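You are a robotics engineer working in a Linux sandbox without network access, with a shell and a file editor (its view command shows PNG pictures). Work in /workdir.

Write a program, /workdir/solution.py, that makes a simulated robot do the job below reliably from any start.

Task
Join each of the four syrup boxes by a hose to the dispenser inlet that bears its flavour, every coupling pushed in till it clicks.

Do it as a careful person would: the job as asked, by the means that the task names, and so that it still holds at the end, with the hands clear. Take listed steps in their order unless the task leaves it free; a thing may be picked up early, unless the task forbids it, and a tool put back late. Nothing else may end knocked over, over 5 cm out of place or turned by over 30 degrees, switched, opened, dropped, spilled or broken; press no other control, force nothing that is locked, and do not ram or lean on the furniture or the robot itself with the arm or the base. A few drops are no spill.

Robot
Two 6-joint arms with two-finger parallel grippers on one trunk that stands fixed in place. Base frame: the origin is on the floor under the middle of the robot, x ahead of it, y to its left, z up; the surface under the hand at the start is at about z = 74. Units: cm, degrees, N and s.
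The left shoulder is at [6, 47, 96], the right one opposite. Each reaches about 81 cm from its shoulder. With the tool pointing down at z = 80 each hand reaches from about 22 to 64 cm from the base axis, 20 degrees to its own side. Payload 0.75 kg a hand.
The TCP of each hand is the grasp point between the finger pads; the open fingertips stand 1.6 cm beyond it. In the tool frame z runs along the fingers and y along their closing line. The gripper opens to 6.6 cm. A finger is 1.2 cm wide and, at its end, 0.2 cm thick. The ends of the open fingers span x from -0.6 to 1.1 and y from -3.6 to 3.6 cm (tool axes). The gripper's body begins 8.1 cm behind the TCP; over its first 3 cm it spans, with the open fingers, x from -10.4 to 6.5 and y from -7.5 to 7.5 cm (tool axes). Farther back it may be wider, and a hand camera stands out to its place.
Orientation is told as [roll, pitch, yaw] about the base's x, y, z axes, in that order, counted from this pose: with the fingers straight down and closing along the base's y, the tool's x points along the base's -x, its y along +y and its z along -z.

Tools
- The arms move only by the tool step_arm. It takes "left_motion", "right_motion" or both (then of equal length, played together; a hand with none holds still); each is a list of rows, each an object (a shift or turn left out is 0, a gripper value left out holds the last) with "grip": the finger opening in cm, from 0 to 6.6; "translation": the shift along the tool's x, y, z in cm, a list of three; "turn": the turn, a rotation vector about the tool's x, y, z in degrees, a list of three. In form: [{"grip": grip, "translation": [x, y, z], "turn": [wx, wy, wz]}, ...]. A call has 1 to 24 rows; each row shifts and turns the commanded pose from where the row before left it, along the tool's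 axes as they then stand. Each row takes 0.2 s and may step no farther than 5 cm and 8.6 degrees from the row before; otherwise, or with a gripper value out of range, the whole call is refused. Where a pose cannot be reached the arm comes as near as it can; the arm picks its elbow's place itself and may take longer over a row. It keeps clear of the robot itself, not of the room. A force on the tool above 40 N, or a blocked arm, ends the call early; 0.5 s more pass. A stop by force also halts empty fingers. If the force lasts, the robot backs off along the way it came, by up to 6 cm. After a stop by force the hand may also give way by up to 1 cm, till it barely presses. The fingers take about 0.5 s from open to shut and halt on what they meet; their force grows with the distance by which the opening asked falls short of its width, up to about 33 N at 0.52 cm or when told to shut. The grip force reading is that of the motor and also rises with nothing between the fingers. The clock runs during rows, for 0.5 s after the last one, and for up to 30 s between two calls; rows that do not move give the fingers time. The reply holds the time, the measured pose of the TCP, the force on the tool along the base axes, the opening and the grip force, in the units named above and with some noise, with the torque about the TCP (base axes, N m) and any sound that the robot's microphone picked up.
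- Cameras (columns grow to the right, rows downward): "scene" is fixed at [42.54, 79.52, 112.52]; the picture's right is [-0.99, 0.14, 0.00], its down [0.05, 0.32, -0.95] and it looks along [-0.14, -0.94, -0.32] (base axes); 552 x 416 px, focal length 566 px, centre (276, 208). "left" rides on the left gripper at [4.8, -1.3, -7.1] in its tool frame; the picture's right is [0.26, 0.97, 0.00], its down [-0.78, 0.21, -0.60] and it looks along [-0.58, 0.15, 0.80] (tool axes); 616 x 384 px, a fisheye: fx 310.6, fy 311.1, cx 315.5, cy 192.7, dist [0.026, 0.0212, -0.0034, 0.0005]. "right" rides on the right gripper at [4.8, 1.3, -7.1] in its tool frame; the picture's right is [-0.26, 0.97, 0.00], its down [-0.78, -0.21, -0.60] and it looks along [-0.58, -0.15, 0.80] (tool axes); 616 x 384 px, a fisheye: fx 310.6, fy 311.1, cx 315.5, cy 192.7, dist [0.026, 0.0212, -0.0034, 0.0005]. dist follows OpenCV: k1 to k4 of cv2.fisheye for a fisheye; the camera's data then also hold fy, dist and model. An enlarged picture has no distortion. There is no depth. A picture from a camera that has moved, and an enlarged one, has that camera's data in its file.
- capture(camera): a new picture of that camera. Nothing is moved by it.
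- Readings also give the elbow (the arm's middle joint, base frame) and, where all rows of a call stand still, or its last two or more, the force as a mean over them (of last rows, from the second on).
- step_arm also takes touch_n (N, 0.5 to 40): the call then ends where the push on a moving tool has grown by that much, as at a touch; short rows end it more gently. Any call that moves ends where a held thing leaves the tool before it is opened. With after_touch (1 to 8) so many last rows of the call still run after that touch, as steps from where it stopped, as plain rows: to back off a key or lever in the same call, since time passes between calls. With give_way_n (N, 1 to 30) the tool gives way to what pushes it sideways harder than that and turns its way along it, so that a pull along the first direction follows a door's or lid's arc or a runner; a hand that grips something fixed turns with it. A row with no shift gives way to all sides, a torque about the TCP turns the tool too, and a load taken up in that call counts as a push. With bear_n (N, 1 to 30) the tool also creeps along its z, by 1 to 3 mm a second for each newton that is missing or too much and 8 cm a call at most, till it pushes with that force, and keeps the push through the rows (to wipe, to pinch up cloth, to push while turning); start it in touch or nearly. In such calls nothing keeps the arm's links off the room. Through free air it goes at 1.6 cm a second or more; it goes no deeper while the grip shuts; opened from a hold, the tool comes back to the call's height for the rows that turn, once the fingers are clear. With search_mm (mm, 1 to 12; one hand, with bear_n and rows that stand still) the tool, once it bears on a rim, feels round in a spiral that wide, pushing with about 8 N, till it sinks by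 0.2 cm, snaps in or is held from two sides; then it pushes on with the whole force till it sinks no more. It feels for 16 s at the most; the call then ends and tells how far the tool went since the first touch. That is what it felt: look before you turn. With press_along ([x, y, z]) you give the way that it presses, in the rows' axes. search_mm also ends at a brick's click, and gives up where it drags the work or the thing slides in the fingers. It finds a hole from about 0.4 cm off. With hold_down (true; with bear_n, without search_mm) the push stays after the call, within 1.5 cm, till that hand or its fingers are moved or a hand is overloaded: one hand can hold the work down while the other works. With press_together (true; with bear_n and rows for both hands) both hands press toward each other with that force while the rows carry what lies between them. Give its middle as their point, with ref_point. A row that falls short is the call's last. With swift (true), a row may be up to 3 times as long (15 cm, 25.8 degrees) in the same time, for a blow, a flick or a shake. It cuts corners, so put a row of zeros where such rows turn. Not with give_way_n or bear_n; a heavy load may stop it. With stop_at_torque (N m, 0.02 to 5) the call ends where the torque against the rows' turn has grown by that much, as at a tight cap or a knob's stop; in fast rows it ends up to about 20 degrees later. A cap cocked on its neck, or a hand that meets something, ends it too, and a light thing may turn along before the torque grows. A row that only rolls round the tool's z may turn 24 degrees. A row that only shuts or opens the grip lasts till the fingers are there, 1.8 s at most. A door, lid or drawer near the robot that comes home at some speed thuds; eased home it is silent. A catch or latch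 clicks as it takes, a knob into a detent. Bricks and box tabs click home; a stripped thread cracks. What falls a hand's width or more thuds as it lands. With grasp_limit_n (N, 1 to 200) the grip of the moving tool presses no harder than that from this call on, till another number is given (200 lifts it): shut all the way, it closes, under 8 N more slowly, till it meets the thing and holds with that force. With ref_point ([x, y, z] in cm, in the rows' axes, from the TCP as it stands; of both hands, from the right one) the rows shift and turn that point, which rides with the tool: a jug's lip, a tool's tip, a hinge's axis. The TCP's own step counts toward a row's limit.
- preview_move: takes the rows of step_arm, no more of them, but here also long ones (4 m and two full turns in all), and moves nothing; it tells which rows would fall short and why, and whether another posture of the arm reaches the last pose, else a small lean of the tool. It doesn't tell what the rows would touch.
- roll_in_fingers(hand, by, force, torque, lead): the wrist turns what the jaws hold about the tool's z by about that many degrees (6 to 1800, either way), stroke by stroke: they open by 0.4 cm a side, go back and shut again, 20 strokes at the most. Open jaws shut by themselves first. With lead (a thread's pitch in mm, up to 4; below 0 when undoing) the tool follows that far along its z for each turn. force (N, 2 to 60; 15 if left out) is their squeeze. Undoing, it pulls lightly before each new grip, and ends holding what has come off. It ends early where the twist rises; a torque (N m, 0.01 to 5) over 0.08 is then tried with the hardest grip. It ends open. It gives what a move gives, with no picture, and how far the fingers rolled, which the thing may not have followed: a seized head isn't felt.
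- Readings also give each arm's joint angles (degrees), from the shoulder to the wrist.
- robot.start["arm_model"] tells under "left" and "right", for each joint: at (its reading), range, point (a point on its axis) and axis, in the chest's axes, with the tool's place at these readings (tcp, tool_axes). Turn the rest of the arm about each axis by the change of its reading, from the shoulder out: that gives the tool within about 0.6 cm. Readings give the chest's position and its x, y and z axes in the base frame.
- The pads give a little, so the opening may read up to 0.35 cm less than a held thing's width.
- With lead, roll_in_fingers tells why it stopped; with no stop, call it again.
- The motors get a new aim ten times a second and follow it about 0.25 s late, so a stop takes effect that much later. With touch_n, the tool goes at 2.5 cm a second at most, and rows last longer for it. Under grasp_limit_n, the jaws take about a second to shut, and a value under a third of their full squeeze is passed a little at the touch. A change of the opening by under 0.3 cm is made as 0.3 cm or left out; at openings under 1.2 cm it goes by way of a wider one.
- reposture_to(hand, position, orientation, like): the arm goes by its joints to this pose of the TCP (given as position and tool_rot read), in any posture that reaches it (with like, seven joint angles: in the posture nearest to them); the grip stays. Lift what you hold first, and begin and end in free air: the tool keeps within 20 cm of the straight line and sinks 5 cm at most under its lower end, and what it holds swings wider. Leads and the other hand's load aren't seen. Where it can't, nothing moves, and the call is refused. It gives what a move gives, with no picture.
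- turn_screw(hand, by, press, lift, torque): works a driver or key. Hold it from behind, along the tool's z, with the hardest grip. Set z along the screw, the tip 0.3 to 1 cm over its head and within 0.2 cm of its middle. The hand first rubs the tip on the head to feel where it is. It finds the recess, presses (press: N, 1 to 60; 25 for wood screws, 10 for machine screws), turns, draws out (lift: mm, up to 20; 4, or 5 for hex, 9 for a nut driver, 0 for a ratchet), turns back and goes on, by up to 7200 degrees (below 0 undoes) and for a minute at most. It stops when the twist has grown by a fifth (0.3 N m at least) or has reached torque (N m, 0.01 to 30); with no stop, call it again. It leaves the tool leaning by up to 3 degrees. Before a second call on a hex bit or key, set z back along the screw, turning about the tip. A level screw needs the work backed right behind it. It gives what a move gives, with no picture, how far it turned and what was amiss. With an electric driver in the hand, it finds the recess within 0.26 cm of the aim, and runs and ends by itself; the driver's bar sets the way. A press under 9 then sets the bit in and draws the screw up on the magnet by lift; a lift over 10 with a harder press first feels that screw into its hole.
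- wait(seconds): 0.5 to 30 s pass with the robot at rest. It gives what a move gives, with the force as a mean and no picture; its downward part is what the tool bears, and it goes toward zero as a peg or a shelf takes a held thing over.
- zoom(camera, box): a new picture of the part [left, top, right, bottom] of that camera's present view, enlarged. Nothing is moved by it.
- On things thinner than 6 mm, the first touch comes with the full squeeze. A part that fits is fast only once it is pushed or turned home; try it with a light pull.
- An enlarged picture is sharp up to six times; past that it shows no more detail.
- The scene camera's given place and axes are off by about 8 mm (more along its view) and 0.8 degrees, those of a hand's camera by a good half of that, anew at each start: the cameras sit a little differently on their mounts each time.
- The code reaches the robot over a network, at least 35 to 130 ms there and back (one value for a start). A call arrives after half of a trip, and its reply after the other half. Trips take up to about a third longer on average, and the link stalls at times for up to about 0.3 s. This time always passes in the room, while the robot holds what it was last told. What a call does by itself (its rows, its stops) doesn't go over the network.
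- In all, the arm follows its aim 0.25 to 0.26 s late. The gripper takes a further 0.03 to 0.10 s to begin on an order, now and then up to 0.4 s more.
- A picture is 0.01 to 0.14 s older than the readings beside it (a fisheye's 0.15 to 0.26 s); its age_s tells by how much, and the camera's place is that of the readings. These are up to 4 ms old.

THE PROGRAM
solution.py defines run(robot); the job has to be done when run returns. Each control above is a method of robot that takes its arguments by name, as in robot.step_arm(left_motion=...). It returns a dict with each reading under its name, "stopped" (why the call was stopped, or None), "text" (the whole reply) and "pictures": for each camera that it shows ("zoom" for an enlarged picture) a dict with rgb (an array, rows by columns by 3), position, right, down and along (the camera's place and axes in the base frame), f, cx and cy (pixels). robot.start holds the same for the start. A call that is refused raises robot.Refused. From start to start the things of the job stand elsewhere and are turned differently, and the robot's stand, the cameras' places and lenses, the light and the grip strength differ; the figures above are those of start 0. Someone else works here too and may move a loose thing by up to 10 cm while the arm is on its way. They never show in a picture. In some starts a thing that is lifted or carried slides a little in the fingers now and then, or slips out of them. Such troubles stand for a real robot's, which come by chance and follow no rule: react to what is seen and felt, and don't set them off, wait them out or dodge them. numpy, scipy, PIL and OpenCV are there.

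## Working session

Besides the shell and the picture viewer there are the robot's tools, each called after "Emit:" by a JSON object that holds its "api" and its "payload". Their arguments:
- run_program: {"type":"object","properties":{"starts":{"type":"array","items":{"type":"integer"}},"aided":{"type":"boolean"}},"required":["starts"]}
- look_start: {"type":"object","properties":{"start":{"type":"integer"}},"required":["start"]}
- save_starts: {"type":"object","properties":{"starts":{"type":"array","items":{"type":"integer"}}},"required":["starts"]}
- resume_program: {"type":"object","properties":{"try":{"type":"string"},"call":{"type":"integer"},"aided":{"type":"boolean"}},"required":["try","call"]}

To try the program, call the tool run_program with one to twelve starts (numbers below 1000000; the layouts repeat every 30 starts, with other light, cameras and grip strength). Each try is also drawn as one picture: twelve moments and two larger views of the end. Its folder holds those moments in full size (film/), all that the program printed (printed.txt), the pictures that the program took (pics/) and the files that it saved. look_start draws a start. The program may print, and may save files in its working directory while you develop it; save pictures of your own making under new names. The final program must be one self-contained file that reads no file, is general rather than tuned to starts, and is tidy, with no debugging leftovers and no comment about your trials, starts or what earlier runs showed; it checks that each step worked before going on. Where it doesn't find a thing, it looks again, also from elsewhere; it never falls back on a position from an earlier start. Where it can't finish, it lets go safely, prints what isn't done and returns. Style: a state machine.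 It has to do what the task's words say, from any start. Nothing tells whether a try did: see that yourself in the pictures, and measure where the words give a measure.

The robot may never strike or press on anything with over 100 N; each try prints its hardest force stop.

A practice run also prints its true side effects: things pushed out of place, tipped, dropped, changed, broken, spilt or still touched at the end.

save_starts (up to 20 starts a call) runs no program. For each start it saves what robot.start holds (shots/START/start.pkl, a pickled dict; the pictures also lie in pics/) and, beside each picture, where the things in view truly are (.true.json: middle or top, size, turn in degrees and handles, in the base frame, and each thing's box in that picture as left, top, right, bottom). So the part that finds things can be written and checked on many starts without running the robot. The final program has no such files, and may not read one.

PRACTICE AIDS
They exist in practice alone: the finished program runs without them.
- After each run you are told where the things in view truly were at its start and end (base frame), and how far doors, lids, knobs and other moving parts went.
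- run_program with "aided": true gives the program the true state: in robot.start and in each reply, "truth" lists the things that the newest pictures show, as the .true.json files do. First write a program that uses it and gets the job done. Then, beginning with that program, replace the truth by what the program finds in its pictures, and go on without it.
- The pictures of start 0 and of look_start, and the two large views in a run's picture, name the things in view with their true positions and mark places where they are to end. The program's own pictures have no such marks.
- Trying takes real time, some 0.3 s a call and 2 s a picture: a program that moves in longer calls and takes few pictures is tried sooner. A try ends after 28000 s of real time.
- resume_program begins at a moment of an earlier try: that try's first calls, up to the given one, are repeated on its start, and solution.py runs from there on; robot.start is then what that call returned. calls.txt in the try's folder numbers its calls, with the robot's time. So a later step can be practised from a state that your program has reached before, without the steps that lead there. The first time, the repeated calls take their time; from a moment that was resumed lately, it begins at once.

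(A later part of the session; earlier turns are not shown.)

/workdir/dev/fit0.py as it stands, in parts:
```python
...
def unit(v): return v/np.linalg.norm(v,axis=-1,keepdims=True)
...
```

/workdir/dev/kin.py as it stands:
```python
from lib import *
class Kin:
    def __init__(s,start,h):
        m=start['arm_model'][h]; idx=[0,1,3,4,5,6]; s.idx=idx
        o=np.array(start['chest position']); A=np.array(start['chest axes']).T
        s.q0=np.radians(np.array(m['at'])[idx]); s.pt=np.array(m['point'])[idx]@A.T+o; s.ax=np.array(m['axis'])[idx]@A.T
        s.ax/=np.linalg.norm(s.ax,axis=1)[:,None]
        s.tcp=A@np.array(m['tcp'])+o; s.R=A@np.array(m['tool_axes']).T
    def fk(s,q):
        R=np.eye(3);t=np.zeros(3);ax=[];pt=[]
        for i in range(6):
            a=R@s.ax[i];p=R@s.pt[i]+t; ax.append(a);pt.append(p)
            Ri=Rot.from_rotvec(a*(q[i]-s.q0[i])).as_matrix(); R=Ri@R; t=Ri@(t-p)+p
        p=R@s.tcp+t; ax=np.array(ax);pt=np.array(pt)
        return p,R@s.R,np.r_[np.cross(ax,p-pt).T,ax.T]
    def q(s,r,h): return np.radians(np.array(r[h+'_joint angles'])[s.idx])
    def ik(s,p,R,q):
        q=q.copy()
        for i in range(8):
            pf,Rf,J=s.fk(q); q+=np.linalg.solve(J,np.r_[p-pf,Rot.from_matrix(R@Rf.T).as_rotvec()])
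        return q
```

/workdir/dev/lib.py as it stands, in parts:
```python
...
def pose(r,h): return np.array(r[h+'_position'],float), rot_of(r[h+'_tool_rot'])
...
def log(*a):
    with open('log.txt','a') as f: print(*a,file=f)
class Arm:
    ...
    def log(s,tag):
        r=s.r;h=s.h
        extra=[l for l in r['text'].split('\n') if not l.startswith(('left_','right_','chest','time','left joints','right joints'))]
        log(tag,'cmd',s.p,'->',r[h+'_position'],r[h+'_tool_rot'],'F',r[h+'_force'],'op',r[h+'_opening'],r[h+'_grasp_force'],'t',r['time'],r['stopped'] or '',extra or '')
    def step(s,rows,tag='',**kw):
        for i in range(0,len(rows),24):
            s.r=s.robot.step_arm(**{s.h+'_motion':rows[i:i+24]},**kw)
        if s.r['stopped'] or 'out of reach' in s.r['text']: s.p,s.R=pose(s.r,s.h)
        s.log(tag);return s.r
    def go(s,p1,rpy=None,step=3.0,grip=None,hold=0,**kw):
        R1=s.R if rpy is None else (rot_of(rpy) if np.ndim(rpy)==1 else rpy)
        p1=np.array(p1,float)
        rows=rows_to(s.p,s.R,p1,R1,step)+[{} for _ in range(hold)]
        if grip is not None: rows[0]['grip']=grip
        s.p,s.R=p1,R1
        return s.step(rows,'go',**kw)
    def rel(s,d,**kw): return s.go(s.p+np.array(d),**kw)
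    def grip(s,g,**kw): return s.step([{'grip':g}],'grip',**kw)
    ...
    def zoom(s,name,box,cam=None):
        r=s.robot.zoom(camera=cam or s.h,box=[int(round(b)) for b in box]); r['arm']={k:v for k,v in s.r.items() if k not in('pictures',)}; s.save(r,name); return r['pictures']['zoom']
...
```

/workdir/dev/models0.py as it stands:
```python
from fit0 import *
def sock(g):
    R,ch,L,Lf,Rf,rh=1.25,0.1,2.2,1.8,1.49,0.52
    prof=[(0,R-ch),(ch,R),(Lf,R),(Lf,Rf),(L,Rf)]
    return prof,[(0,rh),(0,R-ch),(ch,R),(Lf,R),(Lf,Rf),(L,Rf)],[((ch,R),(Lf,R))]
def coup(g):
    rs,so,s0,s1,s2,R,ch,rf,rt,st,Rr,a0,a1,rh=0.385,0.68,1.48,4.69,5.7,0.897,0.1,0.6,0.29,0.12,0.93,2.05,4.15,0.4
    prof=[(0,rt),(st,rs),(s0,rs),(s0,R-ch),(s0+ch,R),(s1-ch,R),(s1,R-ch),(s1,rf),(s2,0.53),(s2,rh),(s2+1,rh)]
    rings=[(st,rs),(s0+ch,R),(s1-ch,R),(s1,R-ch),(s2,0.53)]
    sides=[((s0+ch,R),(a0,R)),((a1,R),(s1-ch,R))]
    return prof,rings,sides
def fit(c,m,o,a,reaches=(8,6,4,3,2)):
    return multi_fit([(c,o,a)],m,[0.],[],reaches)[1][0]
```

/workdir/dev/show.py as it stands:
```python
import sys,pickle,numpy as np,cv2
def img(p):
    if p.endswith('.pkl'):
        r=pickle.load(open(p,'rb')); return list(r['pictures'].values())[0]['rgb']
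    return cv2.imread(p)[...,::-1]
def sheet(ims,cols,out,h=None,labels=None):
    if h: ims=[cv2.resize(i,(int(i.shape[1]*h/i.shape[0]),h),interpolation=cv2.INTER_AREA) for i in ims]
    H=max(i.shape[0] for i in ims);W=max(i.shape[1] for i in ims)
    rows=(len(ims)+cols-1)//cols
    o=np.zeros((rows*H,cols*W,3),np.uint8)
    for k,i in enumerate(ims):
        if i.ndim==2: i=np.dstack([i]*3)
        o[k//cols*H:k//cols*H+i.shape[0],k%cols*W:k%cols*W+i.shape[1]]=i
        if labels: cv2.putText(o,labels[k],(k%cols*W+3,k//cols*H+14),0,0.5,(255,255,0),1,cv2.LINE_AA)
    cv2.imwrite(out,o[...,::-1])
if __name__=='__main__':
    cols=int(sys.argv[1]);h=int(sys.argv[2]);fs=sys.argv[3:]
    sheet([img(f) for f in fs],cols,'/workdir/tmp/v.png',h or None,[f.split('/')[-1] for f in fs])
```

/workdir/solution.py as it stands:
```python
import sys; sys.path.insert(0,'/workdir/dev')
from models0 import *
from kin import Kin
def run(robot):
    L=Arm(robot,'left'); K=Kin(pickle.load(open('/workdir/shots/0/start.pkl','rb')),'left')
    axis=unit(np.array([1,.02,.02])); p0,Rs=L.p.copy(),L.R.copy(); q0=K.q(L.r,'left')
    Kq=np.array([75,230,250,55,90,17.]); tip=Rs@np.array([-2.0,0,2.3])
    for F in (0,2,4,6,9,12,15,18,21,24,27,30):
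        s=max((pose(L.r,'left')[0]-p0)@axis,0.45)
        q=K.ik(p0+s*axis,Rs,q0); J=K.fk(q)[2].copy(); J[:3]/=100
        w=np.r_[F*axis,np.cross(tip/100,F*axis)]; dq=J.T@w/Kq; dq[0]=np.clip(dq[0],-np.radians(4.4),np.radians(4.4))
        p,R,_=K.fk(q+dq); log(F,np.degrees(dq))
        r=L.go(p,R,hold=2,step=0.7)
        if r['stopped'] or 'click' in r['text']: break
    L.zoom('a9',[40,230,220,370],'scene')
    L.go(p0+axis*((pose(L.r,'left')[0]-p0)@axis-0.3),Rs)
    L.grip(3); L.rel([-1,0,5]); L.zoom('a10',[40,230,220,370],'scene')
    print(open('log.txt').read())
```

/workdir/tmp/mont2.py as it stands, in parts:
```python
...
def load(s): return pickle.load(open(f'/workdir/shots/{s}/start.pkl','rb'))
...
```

```bash
cd /workdir; python3 dev/show.py 2 500 runs/014_start0/a9.pkl runs/014_start0/a10.pkl; python3 -c "
import pickle
r=pickle.load(open('runs/014_start0/a9.pkl','rb'));print(r['arm']['text'])"; cat runs/008_start0/solution.py
```

```text
time: 35.3
left_position: [54.07, 14.48, 79.35]
left_tool_rot: [0.8, -23.1, 0.3]
left_force: [-33.1, 9.1, -0.3]
left_mean force: [-32.39, 8.86, -0.21]
left_torque: [0.08, 0.47, 0.11]
left_opening: 1.65
left_grasp_force: 32.5
left_joint angles: [39.2, 46.2, 0.0, 73.2, -21.6, 45.0, 53.0]
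left_elbow: [25.99, 30.71, 112.4]
right_position: [43.6, -26.19, 99.63]
right_tool_rot: [-0.5, 1.1, 0.2]
right_force: [-0.5, 1.7, -0.2]
right_mean force: [0.17, 0.48, -0.35]
right_torque: [0.01, 0.02, -0.01]
right_opening: 6.6
right_grasp_force: 0.1
right_joint angles: [28.9, 15.3, 0.0, 82.0, 0.1, 84.0, 28.6]
right_elbow: [17.9, -40.41, 123.4]
left joints allow a turn about the tool's z of: [220.0, -120.0]
chest position: [-0.05, -0.01, 95.98]
chest axes: [[1.0, 0.0, 0.0005], [0.0, 1.0, 0.0], [-0.0005, 0.0, 1.0]]
import sys; sys.path.insert(0,'/workdir/dev')
from models0 import *
from show import sheet
def run(robot):
    sys.stdout=open('junk.txt','w')
    L=Arm(robot,'left')
    L.go([49.8,9.5,88],[0,-20,-90],grip=3.5)
    L.go([49.8,9.3,78.5],[0,-20,-90],hold=1)
    L.go([49.8,9.3,73.5],touch_n=6,step=1)
    L.grip(0)
    BOX=[215,50,425,260]
    c=L.zoom('a4',BOX)
    o,a=fit(c,coup,[49.55,5.93,74.21],[-0.012,1,0.028]); ims=[overlay(c,coup,0,o,a,1)]
    p,R=pose(L.r,'left'); ot,at=R.T@(o-p),R.T@a; log('in hand',ot,at)
    L.rel([0,0,5],hold=1)
    L.go([48,15,80],[0,-20,0],hold=1)
    L.go([50.5,14,79],hold=1)
    so,sa=np.array([56.4,14.24,77.7]),np.array([1,.02,.02])
    def look(name,first=False):
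        nonlocal ot,at,so,sa
        c=L.zoom(name,BOX); p,R=pose(L.r,'left')
        o,a=fit(c,coup,p+R@ot,R@at); ot,at=R.T@(o-p),R.T@a
        so,sa=fit(c,sock,so,sa,(20,14,10,6,4,3,2) if first else (8,6,4,3,2))
        im=c['rgb'].copy()
        for m,q in((coup,(o,a)),(sock,(so,sa))):
            P,T,v=contour(*m(0),*q,c['position'])
            for u in project(c,P[v]): cv2.circle(im,(int(u[0]),int(u[1])),1,(255,0,0),-1)
        ims.append(im[150:,100:450])
        log(name,'in hand',ot,at,'socket',so,sa,'tip',o,-a,'rel',so-o)
        return o,-a,p,R
    o,a,p,R=look('b0',True); axis=sa.copy()
    rv=np.cross(a,axis); Rn=Rot.from_rotvec(rv).as_matrix()@R
    L.go(L.p+(so-1.2*axis-Rn@ot)-p,Rot.from_rotvec(rv).as_matrix()@L.R,hold=1)
    for k in range(3):
        o,a,p,R=look(f'b{k+1}')
        L.rel(so-(0.9-0.2*k)*axis-o,hold=1)
    look('b4')
    for k in range(12):
        r=L.rel(0.35*axis,hold=1)
        if k%3==2: look(f'c{k}')
        if 'click' in r['text'] or r['stopped']: break
    look('d'); L.zoom('a9',[40,230,220,370],'scene')
    sheet(ims,5,'fits.png')
    L.grip(3); L.rel([-1,0,5]); L.zoom('a10',[40,230,220,370],'scene')
```

View /workdir/tmp/v.png

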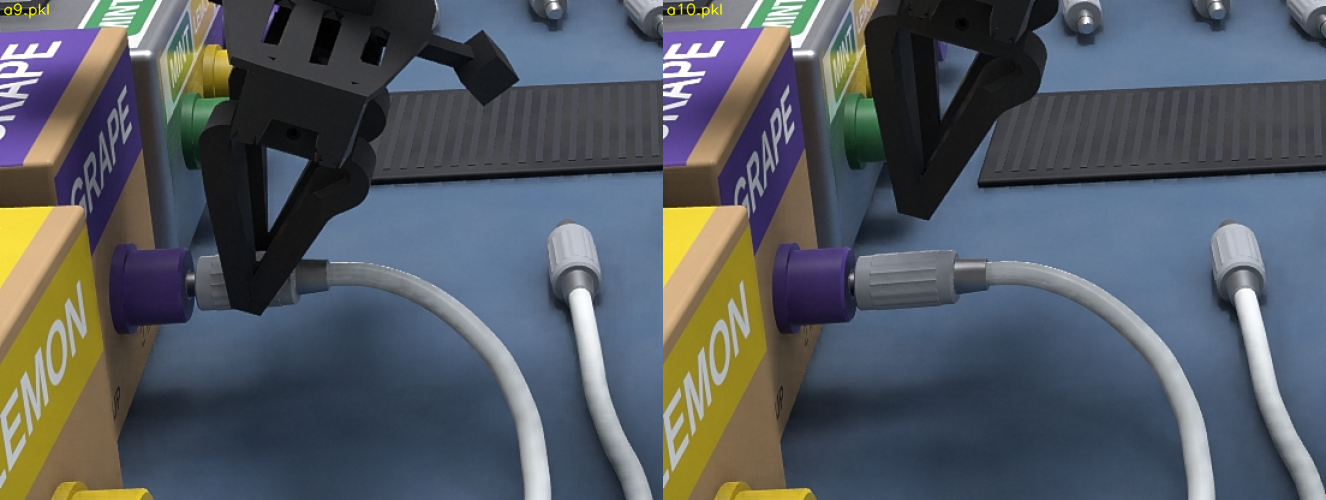

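View /workdir/runs/014_start0/film.png

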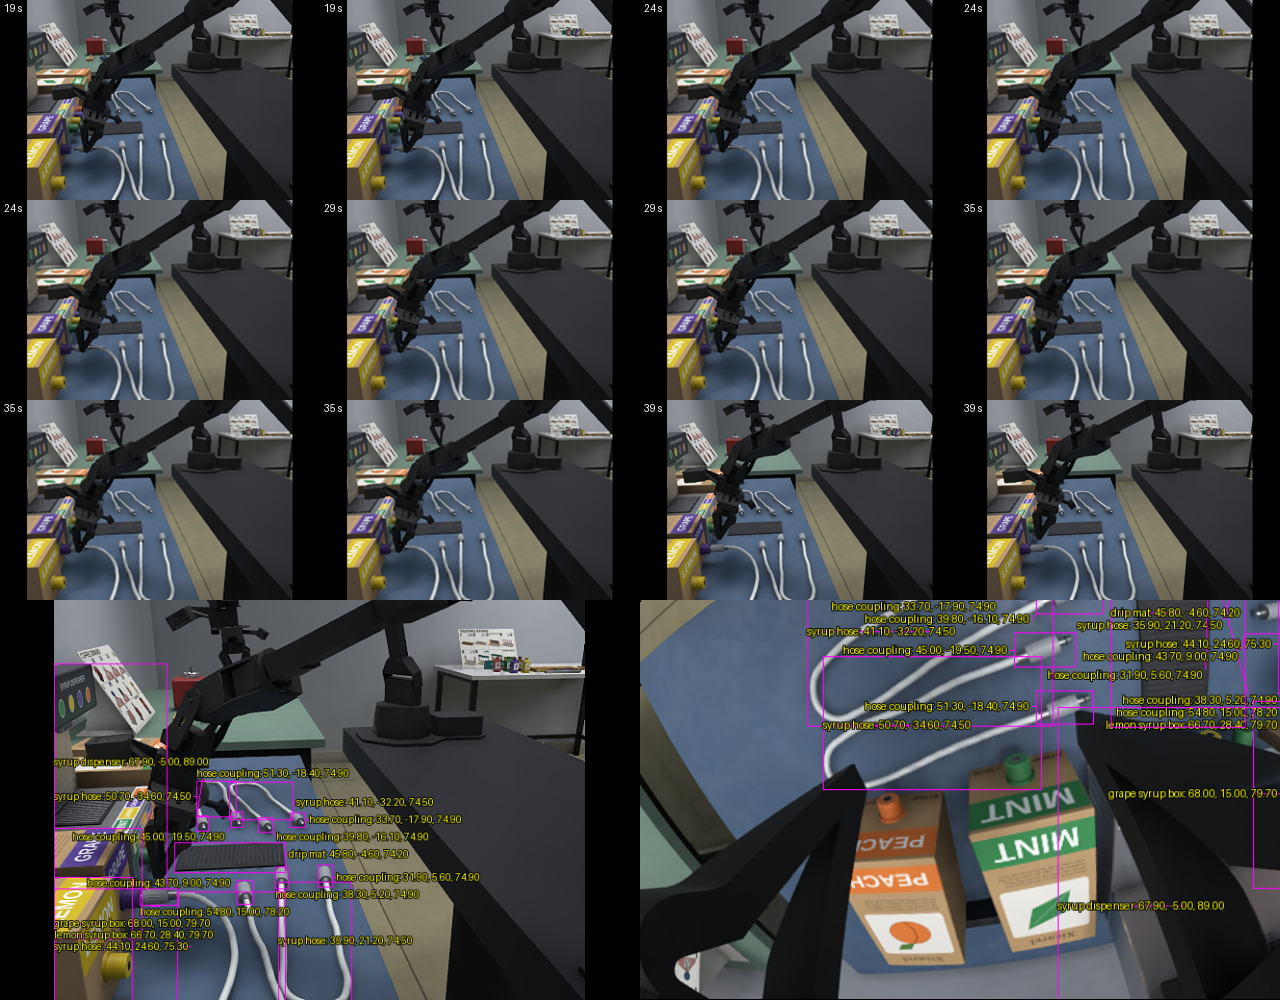

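```bash
cd /workdir; python3 - <<'E'
import json
t=json.load(open('shots/0/pics/'+[f for f in __import__('os').listdir('shots/0/pics') if 'left' in f and 'true' in f][0]))
print(json.dumps(t)[:1500])
E
cat > solution.py <<'E'
import sys; sys.path.insert(0,'/workdir/dev')
from models0 import *
from kin import Kin
def run(robot):
    L=Arm(robot,'left'); K=Kin(pickle.load(open('/workdir/shots/0/start.pkl','rb')),'left')
    log(list(robot.start.keys()))
    axis=unit(np.array([1,.02,.02])); p0,Rs=L.p.copy(),L.R.copy(); q0=K.q(L.r,'left')
    Kq=np.array([75,230,250,55,90,17.]); tip=Rs@np.array([-2.0,0,2.3])
    L.zoom('a8',[70,270,150,330],'scene')
    for F in (0,6,12,18,24,28,32,35,38,41,44):
        s=(pose(L.r,'left')[0]-p0)@axis
        q=K.ik(p0+s*axis,Rs,q0); J=K.fk(q)[2].copy(); J[:3]/=100
        w=np.r_[F*axis,np.cross(tip/100,F*axis)]; dq=J.T@w/Kq; dq[0]=np.clip(dq[0],-np.radians(4.4),np.radians(4.4))
        p,R,_=K.fk(q+dq); log(F,np.degrees(dq))
        r=L.go(p,R,hold=2,step=1.7) if F else L.step([{}])
        if not F: L.p=np.array([53.77,14.36,79.33])
        if r['stopped'] or 'click' in r['text']: break
    log(r['text'])
    L.zoom('a9',[70,270,150,330],'scene')
    L.go(p0+axis*((pose(L.r,'left')[0]-p0)@axis-0.3),Rs)
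    L.grip(3); L.rel([-1,0,5]); L.zoom('a10',[70,270,150,330],'scene')
    print(open('log.txt').read())
E
```

```text
{"time_s": 0.0, "things": [{"name": "syrup hose", "centre": [36.1, 21.2, 74.5], "corners": [[32.1, 8.3, 74.9], [38.5, 7.9, 74.9], [39.1, 31.8, 74.4], [34.1, 32.2, 74.4]], "top_z": 74.9, "box": [264, -44, 521, 106]}, {"name": "hose coupling", "centre": [31.9, 5.6, 74.9], "size": [1.8, 1.8, 5.7], "yaw": 175.0, "tilt": 90, "foot_top_z": [74.0, 75.8], "box": [217, -62, 288, -28]}, {"name": "hose coupling", "centre": [38.3, 5.2, 74.9], "size": [1.8, 1.8, 5.7], "yaw": 173.0, "tilt": 90, "foot_top_z": [74.0, 75.8], "box": [204, 7, 270, 40]}, {"name": "syrup hose", "centre": [46.3, 24.6, 74.5], "corners": [[43.3, 35.4, 74.4], [43.6, 11.4, 74.9], [50.0, 11.6, 74.9], [48.4, 35.4, 74.4]], "top_z": 74.9, "box": [285, 85, 506, 180]}, {"name": "hose coupling", "centre": [43.7, 8.7, 74.9], "size": [1.8, 1.8, 5.7], "yaw": -179.0, "tilt": 90, "foot_top_z": [74.0, 75.8], "box": [235, 71, 296, 98]}, {"name": "hose coupling", "centre": [50.1, 8.9, 74.9], "size": [1.8, 1.8, 5.7], "yaw": 179.0, "tilt": 90, "foot_top_z": [74.0, 75.8], "box": [232, 132, 287, 155]}, {"name": "syrup hose", "centre": [41.1, -32.2, 74.5], "corners": [[34.4, -20.4, 74.9], [41.7, -43.1, 74.4], [46.1, -42.9, 74.4], [40.6, -18.7, 74.9]], "top_z": 74.9, "box": [-49, -39, 55, 80]}, {"name": "hose coupling", "centre": [33.7, -17.9, 74.9], "size": [1.8, 1.8, 5.7], "yaw": -165.0, "tilt": 90, "foot_top_z": [74.0, 75.8], "box": [12, -50, 63, -9]}, {"name": "hose coupling", "centre": [39.8, -16.1, 74.9], "size": [1.8, 1.8, 5.7], "y
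```

Emit:
{"api": "resume_program", "payload": {"try": "014_start0", "call": 30}}

```text
start 0: the program ran to its end; ended at 49 s after 14 calls; force stops 1, the hardest at 40 N; side effects: none; picture: runs/015_start0/film.png
truly, at the start (base frame, cm): syrup hose middle [36.1, 21.2, 74.5]; hose coupling middle [31.9, 5.6, 74.9], turned 175.0 degrees; hose coupling middle [38.3, 5.2, 74.9], turned 173.0 degrees; syrup hose middle [46.3, 24.6, 74.5]; hose coupling middle [43.7, 8.7, 74.9], turned -179.0 degrees; hose coupling middle [50.1, 8.9, 74.9], turned 179.0 degrees; syrup hose middle [41.1, -32.2, 74.5]; hose coupling middle [33.7, -17.9, 74.9], turned -165.0 degrees; hose coupling middle [39.8, -16.1, 74.9], turned -166.0 degrees; syrup hose middle [50.7, -34.6, 74.5]; hose coupling middle [45.0, -19.5, 74.9], turned -171.0 degrees; hose coupling middle [51.3, -18.4, 74.9], turned -173.0 degrees; drip mat middle [45.8, -4.6, 74.2], turned -91.0 degrees; mint syrup box middle [66.0, -24.5, 79.7], turned -89.0 degrees; grape syrup box middle [67.9, 15.0, 79.7], turned -90.0 degrees; peach syrup box middle [67.0, -40.4, 79.7], turned -98.0 degrees
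truly, at the end (base frame, cm): syrup hose middle [35.9, 21.2, 74.5]; hose coupling middle [31.9, 5.6, 74.9], turned -3.0 degrees; hose coupling middle [38.3, 5.2, 74.9], turned -3.0 degrees; syrup hose middle [44.1, 24.6, 75.2]; hose coupling middle [43.7, 9.0, 74.9], turned -174.0 degrees; hose coupling middle [55.0, 15.0, 78.2], turned -84.0 degrees; syrup hose middle [41.1, -32.2, 74.5]; hose coupling middle [33.7, -17.9, 74.9], turned -165.0 degrees; hose coupling middle [39.8, -16.1, 74.9], turned -166.0 degrees; syrup hose middle [50.7, -34.6, 74.5]; hose coupling middle [45.0, -19.5, 74.9], turned -171.0 degrees; hose coupling middle [51.3, -18.4, 74.9], turned -173.0 degrees; grape syrup box middle [68.0, 15.0, 79.7], turned -90.0 degrees; lemon syrup box middle [66.7, 28.4, 79.7], turned -93.0 degrees; drip mat middle [45.8, -4.6, 74.2], turned -91.0 degrees; syrup dispenser middle [67.9, -5.0, 89.0], turned -90.0 degrees
 -22.6, 0.7] F [-23.9, 3.7, 1.3] op 1.65 32.9 t 41.3  
24 [-4.4  -0.89 -1.48 -2.82 -1.8   0.01]
go cmd [58.26 17.54 81.55] -> [54.2, 14.45, 79.37] [0.4, -22.7, 0.7] F [-25.5, 4.6, 1.5] op 1.65 33.5 t 42.5  
28 [-4.4  -1.04 -1.72 -3.29 -2.1   0.01]
go cmd [58.55 17.44 81.93] -> [54.24, 14.46, 79.37] [0.5, -22.8, 0.5] F [-31.6, 8.4, -1.6] op 1.65 33.2 t 43.6  
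32 [-4.4  -1.18 -1.97 -3.76 -2.4   0.02]
go cmd [58.86 17.34 82.31] -> [54.42, 14.47, 79.39] [0.8, -23.3, 0.0] F [-30.9, 6.7, -2.3] op 1.65 32.6 t 44.8  ['heard: snap']
35 [-4.4  -1.3  -2.15 -4.11 -2.64  0.02]
go cmd [54.44 14.41 79.36] -> [54.44, 14.41, 79.36] [1.0, -23.3, -0.1] F [1.3, -2.3, 2.3] op 1.65 32.9 t 45.8 stopped in row 3 (left hand): the force on the tool passed its limit at 40 N (the readings are from after the stop); the commanded pose is now the measured one ['stops so far: 1, the hardest at 40 N', 'stopped in row 3 (left hand): the force on the tool passed its limit at 40 N (the readings are from after the stop); the commanded pose is now the measured one']
time: 45.8
left_position: [54.44, 14.41, 79.36]
left_tool_rot: [1.0, -23.3, -0.1]
left_force: [1.3, -2.3, 2.3]
left_mean force: [-37.03, 12.81, -0.59]
left_torque: [-0.07, -0.21, 0.01]
left_opening: 1.65
left_grasp_force: 32.9
left_joint angles: [39.1, 46.8, 0.0, 72.0, -21.5, 45.4, 52.2]
left_elbow: [26.22, 30.61, 112.2]
right_position: [43.6, -26.19, 99.64]
right_tool_rot: [-0.5, 1.1, 0.2]
right_force: [0.7, 1.2, 0.8]
right_mean force: [0.68, 0.94, 0.24]
right_torque: [0.03, 0.01, 0.01]
right_opening: 6.6
right_grasp_force: 0.0
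right_joint angles: [28.9, 15.3, 0.0, 82.0, 0.2, 84.0, 28.6]
right_elbow: [17.9, -40.41, 123.4]
left joints allow a turn about the tool's z of: [220.0, -120.0]
chest position: [-0.02, 0.0, 95.98]
chest axes: [[1.0, 0.0, 0.0002], [0.0, 1.0, 0.0], [-0.0002, 0.0, 1.0]]
stops so far: 1, the hardest at 40 N
stopped in row 3 (left hand): the force on the tool passed its limit at 40 N (the readings are from after the stop); the commanded pose is now the measured one
go cmd [54.14 14.39 79.39] -> [54.42, 14.4, 79.35] [0.7, -23.6, 0.1] F [9.2, -7.6, -0.6] op 1.65 33.1 t 46.6  ['stops so far: 1, the hardest at 40 N']
grip cmd [54.14 14.39 79.39] -> [54.09, 14.58, 78.96] [0.8, -23.2, 0.3] F [1.3, -0.4, -1.8] op 3.04 0.0 t 47.6  ['stops so far: 1, the hardest at 40 N']
go cmd [53.14 14.39 84.39] -> [53.31, 14.64, 83.65] [0.7, -23.3, 0.7] F [8.0, -6.7, -2.4] op 3.04 0.1 t 48.6  ['stops so far: 1, the hardest at 40 N']
```

```bash
cd /workdir; grep -l -i blocked runs/*/log.txt runs/*/printed.txt; for f in $(grep -l -i blocked runs/*/log.txt); do echo $f; grep -i -B6 blocked $f | cut -c1-330; done; cat runs/011_start19/solution.py runs/013_start19/solution.py
```

```text
runs/013_start19/log.txt
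runs/013_start19/log.txt
go cmd [38.   7.3 90. ] -> [37.95, 7.17, 90.63] [-0.4, -29.9, 0.4] F [0.8, 0.1, 1.6] op 4.49 0.1 t 1.8  
go cmd [45.8  7.3 83. ] -> [45.57, 7.32, 83.02] [0.2, -29.5, 0.0] F [-4.6, 5.1, 1.8] op 4.49 0.0 t 3.2  
go cmd [46.3  7.3 78.6] -> [46.01, 7.12, 78.76] [0.4, -29.5, -0.7] F [-4.9, 5.1, 3.1] op 4.49 0.0 t 5.1  
grip cmd [46.3  7.3 78.6] -> [46.06, 7.31, 78.71] [0.7, -29.6, -0.4] F [-6.3, 5.6, 5.9] op 2.41 32.7 t 6.6  
go cmd [47.22  8.62 78.05] -> [46.07, 7.32, 78.71] [0.7, -29.6, -0.5] F [-10.0, 5.5, 8.0] op 2.41 33.3 t 8.3  
wanted [ 9.29 -4.6  -9.18]
go cmd [46.22  7.37 78.66] -> [46.22, 7.37, 78.66] [1.6, -29.0, -0.7] F [-0.1, -1.1, 4.2] op 2.41 33.4 t 10.2 stopped in row 7 (left hand): the arm was blocked; the commanded pose is now the measured one ['stops so far: 1', 'stopped in row 7 (left hand): the arm was blocked; the commanded pose is now the measured one']
go cmd [45.47  7.62 77.34] -> [46.21, 7.38, 78.63] [0.9, -29.6, -0.3] F [1.4, -1.4, 11.0] op 2.41 33.1 t 11.8  ['stops so far: 1']
wanted [ 1.19 -1.55 -9.43]
go cmd [46.22  7.38 78.65] -> [46.22, 7.38, 78.65] [1.1, -28.9, -0.5] F [-1.3, 1.5, -0.7] op 2.41 33.1 t 14.4 stopped in row 9 (left hand): the arm was blocked; the commanded pose is now the measured one ['stops so far: 2', 'stopped in row 9 (left hand): the arm was blocked; the commanded pose is now the measured one']
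--
go cmd [47.81  7.71 80.04] -> [46.23, 7.37, 78.63] [1.3, -30.0, -1.2] F [-2.4, -4.7, -1.2] op 2.41 32.2 t 22.1  ['stops so far: 2']
wanted [ 7.93 -4.03  3.44]
go cmd [49.53 11.37 78.37] -> [46.26, 7.4, 78.64] [0.7, -29.2, -0.3] F [-13.5, 0.6, 3.6] op 2.41 32.7 t 23.9  ['stops so far: 2']
wanted [ 4.57  9.09 -0.  ]
go cmd [48.3   8.4  79.92] -> [46.26, 7.38, 78.64] [0.7, -29.2, -0.2] F [-7.0, -1.3, -1.8] op 2.41 33.0 t 25.8  ['stops so far: 2']
wanted [5.94 0.59 5.72]
go cmd [46.41  7.34 78.57] -> [46.41, 7.34, 78.57] [1.1, -29.1, 0.3] F [2.7, -4.7, 2.2] op 2.41 33.0 t 27.8 stopped in row 7 (left hand): the arm was blocked; the commanded pose is now the measured one ['stops so far: 3', 'stopped in row 7 (left hand): the arm was blocked; the commanded pose is now the measured one']
--
go cmd [48.47  9.89 78.19] -> [46.43, 7.38, 78.55] [0.2, -29.9, -0.2] F [-1.9, -7.9, 3.5] op 2.41 33.2 t 56.3  ['stops so far: 3']
wanted [ 9.22 -0.07 -6.73]
go cmd [44.94  7.49 77.42] -> [46.39, 7.38, 78.56] [0.4, -30.0, -0.3] F [12.9, -8.6, -0.8] op 2.41 32.8 t 58.1  ['stops so far: 3']
wanted [-3.77  1.58 -6.06]
go cmd [49.31 10.52 78.96] -> [46.42, 7.39, 78.57] [0.3, -29.3, -0.5] F [-6.1, -3.7, -2.1] op 2.41 32.5 t 60.2  ['stops so far: 3']
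wanted [5.55 6.27 2.06]
go cmd [46.44  7.36 78.57] -> [46.44, 7.36, 78.57] [0.6, -29.1, -0.2] F [-0.3, 2.7, 0.4] op 2.41 33.0 t 61.9 stopped in row 6 (left hand): the arm was blocked; the commanded pose is now the measured one ['stops so far: 4', 'stopped in row 6 (left hand): the arm was blocked; the commanded pose is now the measured one']
import sys; sys.path.insert(0,'/workdir/dev')
from models0 import *
def run(robot):
    L=Arm(robot,'left'); D=[]
    L.go([38,7.3,90],[0,-30,0],grip=4.5); L.go([45.8,7.3,83]); L.go([46.3,7.3,78.6],hold=1,step=1)
    L.grip(0); D.append((L.p,L.R,L.r)); L.cap('z')
    p0,R0_=L.p.copy(),L.R.copy()
    for d in np.eye(6):
        for s in(1,-1,0):
            x=d*s*np.array([.8,.8,.8,3,3,3])
            L.go(p0+x[:3],Rot.from_rotvec(np.radians(x[3:])).as_matrix()@R0_,hold=2); D.append((L.p,L.R,L.r))
    pickle.dump(D,open('D.pkl','wb'))
    L.grip(4); L.rel([0,0,6])
import sys; sys.path.insert(0,'/workdir/dev')
from models0 import *
from kin import Kin
def run(robot):
    L=Arm(robot,'left'); D=[]; K=Kin(robot.start,'left'); rng=np.random.default_rng(0)
    L.go([38,7.3,90],[0,-30,0],grip=4.5); L.go([45.8,7.3,83]); L.go([46.3,7.3,78.6],hold=1,step=1)
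    L.grip(0); q0=K.q(L.r,'left'); J=K.fk(q0)[2].copy(); J[:3]/=100; p0,R0_=pose(L.r,'left')
    Kq=np.array([60,265,250,60,150,20.])
    for k in range(36):
        F=rng.uniform(-1,1,3)*[12,10,10]+[6,0,0]
        dq=J[:3].T@F/Kq+np.radians(rng.uniform(-1,1,6)*[0,0,0,.5,.5,1]); x=J@dq
        L.go(p0+x[:3]*100,Rot.from_rotvec(x[3:]).as_matrix()@R0_,hold=3,step=1.5)
        if L.r['stopped']: continue
        D.append((L.p,L.R,L.r)); log('wanted',F)
    pickle.dump(D,open('D.pkl','wb'))
    L.go(p0,R0_);L.grip(4); L.rel([0,0,6])
```

```bash
cd /workdir; cat > tmp/blk.py <<'E'
import sys; sys.path.insert(0,'/workdir/dev')
from models0 import *
from kin import Kin
import re
st=pickle.load(open('shots/19/start.pkl','rb')); K=Kin(st,'left')
D=pickle.load(open('runs/013_start19/D.pkl','rb'))
lines=[l for l in open('runs/013_start19/log.txt') if l.startswith(('go','grip'))][4:]
q0=K.q(D[0][2],'left'); J=K.fk(q0)[2].copy(); J[:3]/=100; p0=np.array([46.06,7.31,78.71]); rng=np.random.default_rng(0)
Kq=np.array([60,265,250,60,150,20.]); prev=p0
for k in range(36):
    F=rng.uniform(-1,1,3)*[12,10,10]+[6,0,0]
    dq=J[:3].T@F/Kq+np.radians(rng.uniform(-1,1,6)*[0,0,0,.5,.5,1]); x=J@dq
    p=p0+x[:3]*100; m=re.search(r'row (\d+)',lines[k]); n=int(np.ceil(np.linalg.norm(p-prev)/1.5))
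    print(k,x[:3]*100,'off %.2f'%np.linalg.norm(x[:3]*100),'move %.2f'%np.linalg.norm(p-prev),'rows',n,np.degrees(dq),m and m.group(0))
    prev=p0 if m else p
E
python3 tmp/blk.py
```

```text
0 [ 1.16  1.31 -0.66] off 1.87 move 1.87 rows 2 [-1.75  0.76 -0.09 -0.21 -0.18  0.09] None
1 [ 5.97  6.75 -0.98] off 9.06 move 7.27 rows 5 [-8.64  1.02  0.31 -1.69  0.66  0.09] row 7
2 [-0.59  0.31 -1.37] off 1.52 move 1.52 rows 2 [ 0.14  1.06  0.5   0.62 -0.18  0.99] None
3 [6.39 5.2  1.29] off 8.34 move 8.93 rows 6 [-8.06 -0.65 -0.81 -2.    0.01 -0.38] row 9
4 [4.1  3.33 1.26] off 5.43 move 5.43 rows 4 [-5.12 -0.94 -0.39 -1.3   0.26 -0.21] None
5 [3.59 1.82 1.68] off 4.36 move 1.65 rows 2 [-3.73 -0.81 -1.25 -1.94 -0.28 -0.88] None
6 [-1.04 -1.87  0.42] off 2.18 move 6.06 rows 5 [ 1.9  -0.14 -0.47 -0.06 -0.85 -0.82] None
7 [1.75 0.4  1.33] off 2.23 move 3.71 rows 3 [-1.46 -0.71 -0.87 -1.36 -0.32  0.86] None
8 [ 3.47  4.06 -0.34] off 5.35 move 4.38 rows 3 [-5.21  0.17  0.35 -0.32  0.57  0.52] None
9 [2.24 1.09 1.21] off 2.78 move 3.56 rows 3 [-2.47 -0.81 -0.65 -0.59 -0.48  0.46] None
10 [ 6.65  7.74 -1.14] off 10.27 move 8.31 rows 6 [-9.73  1.08  0.49 -1.8   1.    0.78] row 7
11 [ 3.78  3.43 -0.01] off 5.11 move 5.11 rows 4 [-5.04  0.32 -0.31 -1.12 -0.25  0.86] None
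12 [-0.35  0.2  -0.25] off 0.48 move 5.26 rows 4 [ 0.13 -0.02  0.37  0.53  0.42  0.86] None
13 [-0.25  1.67 -2.09] off 2.69 move 2.36 rows 2 [-0.94  1.35  1.25  0.89  0.4  -0.52] None
14 [2.87 2.28 0.01] off 3.66 move 3.82 rows 3 [-3.7   0.4  -0.55 -0.74 -0.52 -0.42] None
15 [2.82 3.   0.23] off 4.12 move 0.75 rows 1 [-3.91 -0.2   0.04 -0.68  0.74 -0.71] None
16 [ 2.65  4.16 -1.7 ] off 5.21 move 2.26 rows 2 [-4.56  1.26  0.97 -0.57  0.49 -0.84] None
17 [2.23 0.52 1.58] off 2.78 move 4.91 rows 4 [-1.92 -0.84 -1.03 -1.62 -0.63 -0.14] None
18 [4.27 4.16 0.61] off 6.00 move 4.29 rows 3 [-5.82 -0.51 -0.06 -0.87  0.59 -0.31] None
19 [4.1  3.53 0.21] off 5.41 move 0.77 rows 1 [-5.36  0.25 -0.64 -1.   -0.07  0.5 ] None
20 [2.85 2.38 0.03] off 3.71 move 1.70 rows 2 [-3.61  0.38 -0.52 -1.12 -0.13  0.12] None
21 [ 1.02 -0.37  0.95] off 1.44 move 3.43 rows 3 [-0.64 -0.42 -0.8  -0.65 -1.07  0.55] None
22 [5.54 4.99 0.35] off 7.46 move 7.04 rows 5 [-7.3   0.09 -0.47 -1.67 -0.    0.93] None
23 [-1.03 -1.47  0.52] off 1.86 move 9.21 rows 7 [ 1.61 -0.49 -0.14  0.39 -0.39 -0.21] None
24 [5.07 2.73 2.34] off 6.21 move 7.62 rows 6 [-5.45 -1.35 -1.33 -2.57 -0.76  0.74] None
25 [ 2.41  2.58 -0.52] off 3.57 move 3.91 rows 3 [-3.46  0.6   0.03 -0.63 -0.09  0.58] None
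26 [-1.12  0.18 -1.29] off 1.71 move 4.34 rows 3 [0.83 0.86 0.7  0.43 0.68 0.6 ] None
27 [3.25 3.21 0.25] off 4.58 move 5.54 rows 4 [-4.5  -0.19 -0.01 -0.58  0.25 -0.35] None
28 [6.72 6.2  0.65] off 9.17 move 4.60 rows 4 [-8.91 -0.2  -0.48 -1.9   0.44  0.6 ] row 6
29 [ 1.69  2.71 -1.1 ] off 3.38 move 3.38 rows 3 [-2.93  0.8   0.67 -0.41  0.36 -1.  ] None
30 [ 4.8   5.55 -0.92] off 7.40 move 4.22 rows 3 [-7.18  0.81  0.38 -0.71  0.32  0.96] None
31 [5.62 3.75 1.85] off 7.01 move 3.41 rows 3 [-6.6  -1.   -1.18 -2.03 -0.5   0.54] None
32 [ 0.31 -0.7   0.62] off 0.99 move 7.04 rows 5 [ 0.2  -0.15 -0.73 -0.55 -0.62 -0.76] None
33 [6.24 4.72 1.79] off 8.03 move 8.13 rows 6 [-7.62 -1.04 -1.   -2.1   0.04  0.66] None
34 [4.11 3.04 1.61] off 5.36 move 2.72 rows 2 [-4.96 -1.17 -0.62 -1.29  0.22  0.18] None
35 [-0.12  1.21 -1.18] off 1.70 move 5.39 rows 4 [-0.62  0.73  0.73  0.45  0.81 -0.83] None
```

```bash
cd /workdir; cat runs/006_start3/solution.py; python3 dev/show.py 4 300 runs/006_start11/left{00,02,04,06,08,10,12,14,16,18,20,22}.pkl; python3 - <<'E'
import json,glob
for s in range(30):
    T={}
    for f in glob.glob(f'shots/{s}/pics/*.true.json'):
        for t in json.load(open(f))['things']:
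            if 'box' in t['name'] or 'disp' in t['name']: T[t['name'].split()[0]]=t
    d=T['syrup']['centre']
    print(s,d[:2],' '.join(f"{k[0]}({T[k]['centre'][0]-d[0]:.1f},{T[k]['centre'][1]-d[1]:.1f},{T[k]['yaw']+90:.0f})" for k in('lemon','grape','mint','peach') if k in T))
E
```

```text
import sys; sys.path.insert(0,'/workdir/dev')
from lib import *
def run(robot):
    rng=np.random.default_rng(1)
    A={h:Arm(robot,h) for h in('left','right')}
    for h,sg in(('left',1),('right',-1)): A[h].go([30,sg*38,100],[0,0,0],step=4.5)
    for h,sg in(('left',1),('right',-1)):
        a=A[h];k=0
        while k<26:
            p=np.array([rng.uniform(28,46),sg*rng.uniform(-4,34),rng.uniform(84,96)])
            yaw=sg*(-90 if k>=13 else 0)+rng.uniform(-25,25)
            if k>=13: p[1]=sg*rng.uniform(8,30);p[0]=rng.uniform(28,44)
            R=rot_of([rng.uniform(-10,10),rng.uniform(-30,0),yaw])
            W=p-20*R[:,2]
            if np.linalg.norm(W-[6,47*sg,96])>58: continue
            a.go(p,R,step=4.5,hold=1); a.cap(f'{h}{k:02d}'); k+=1
        a.go([30,sg*38,100],[0,0,0],step=4.5)Traceback (most recent call last):
  File "<stdin>", line 7, in <module>
KeyError: 'syrup'
```

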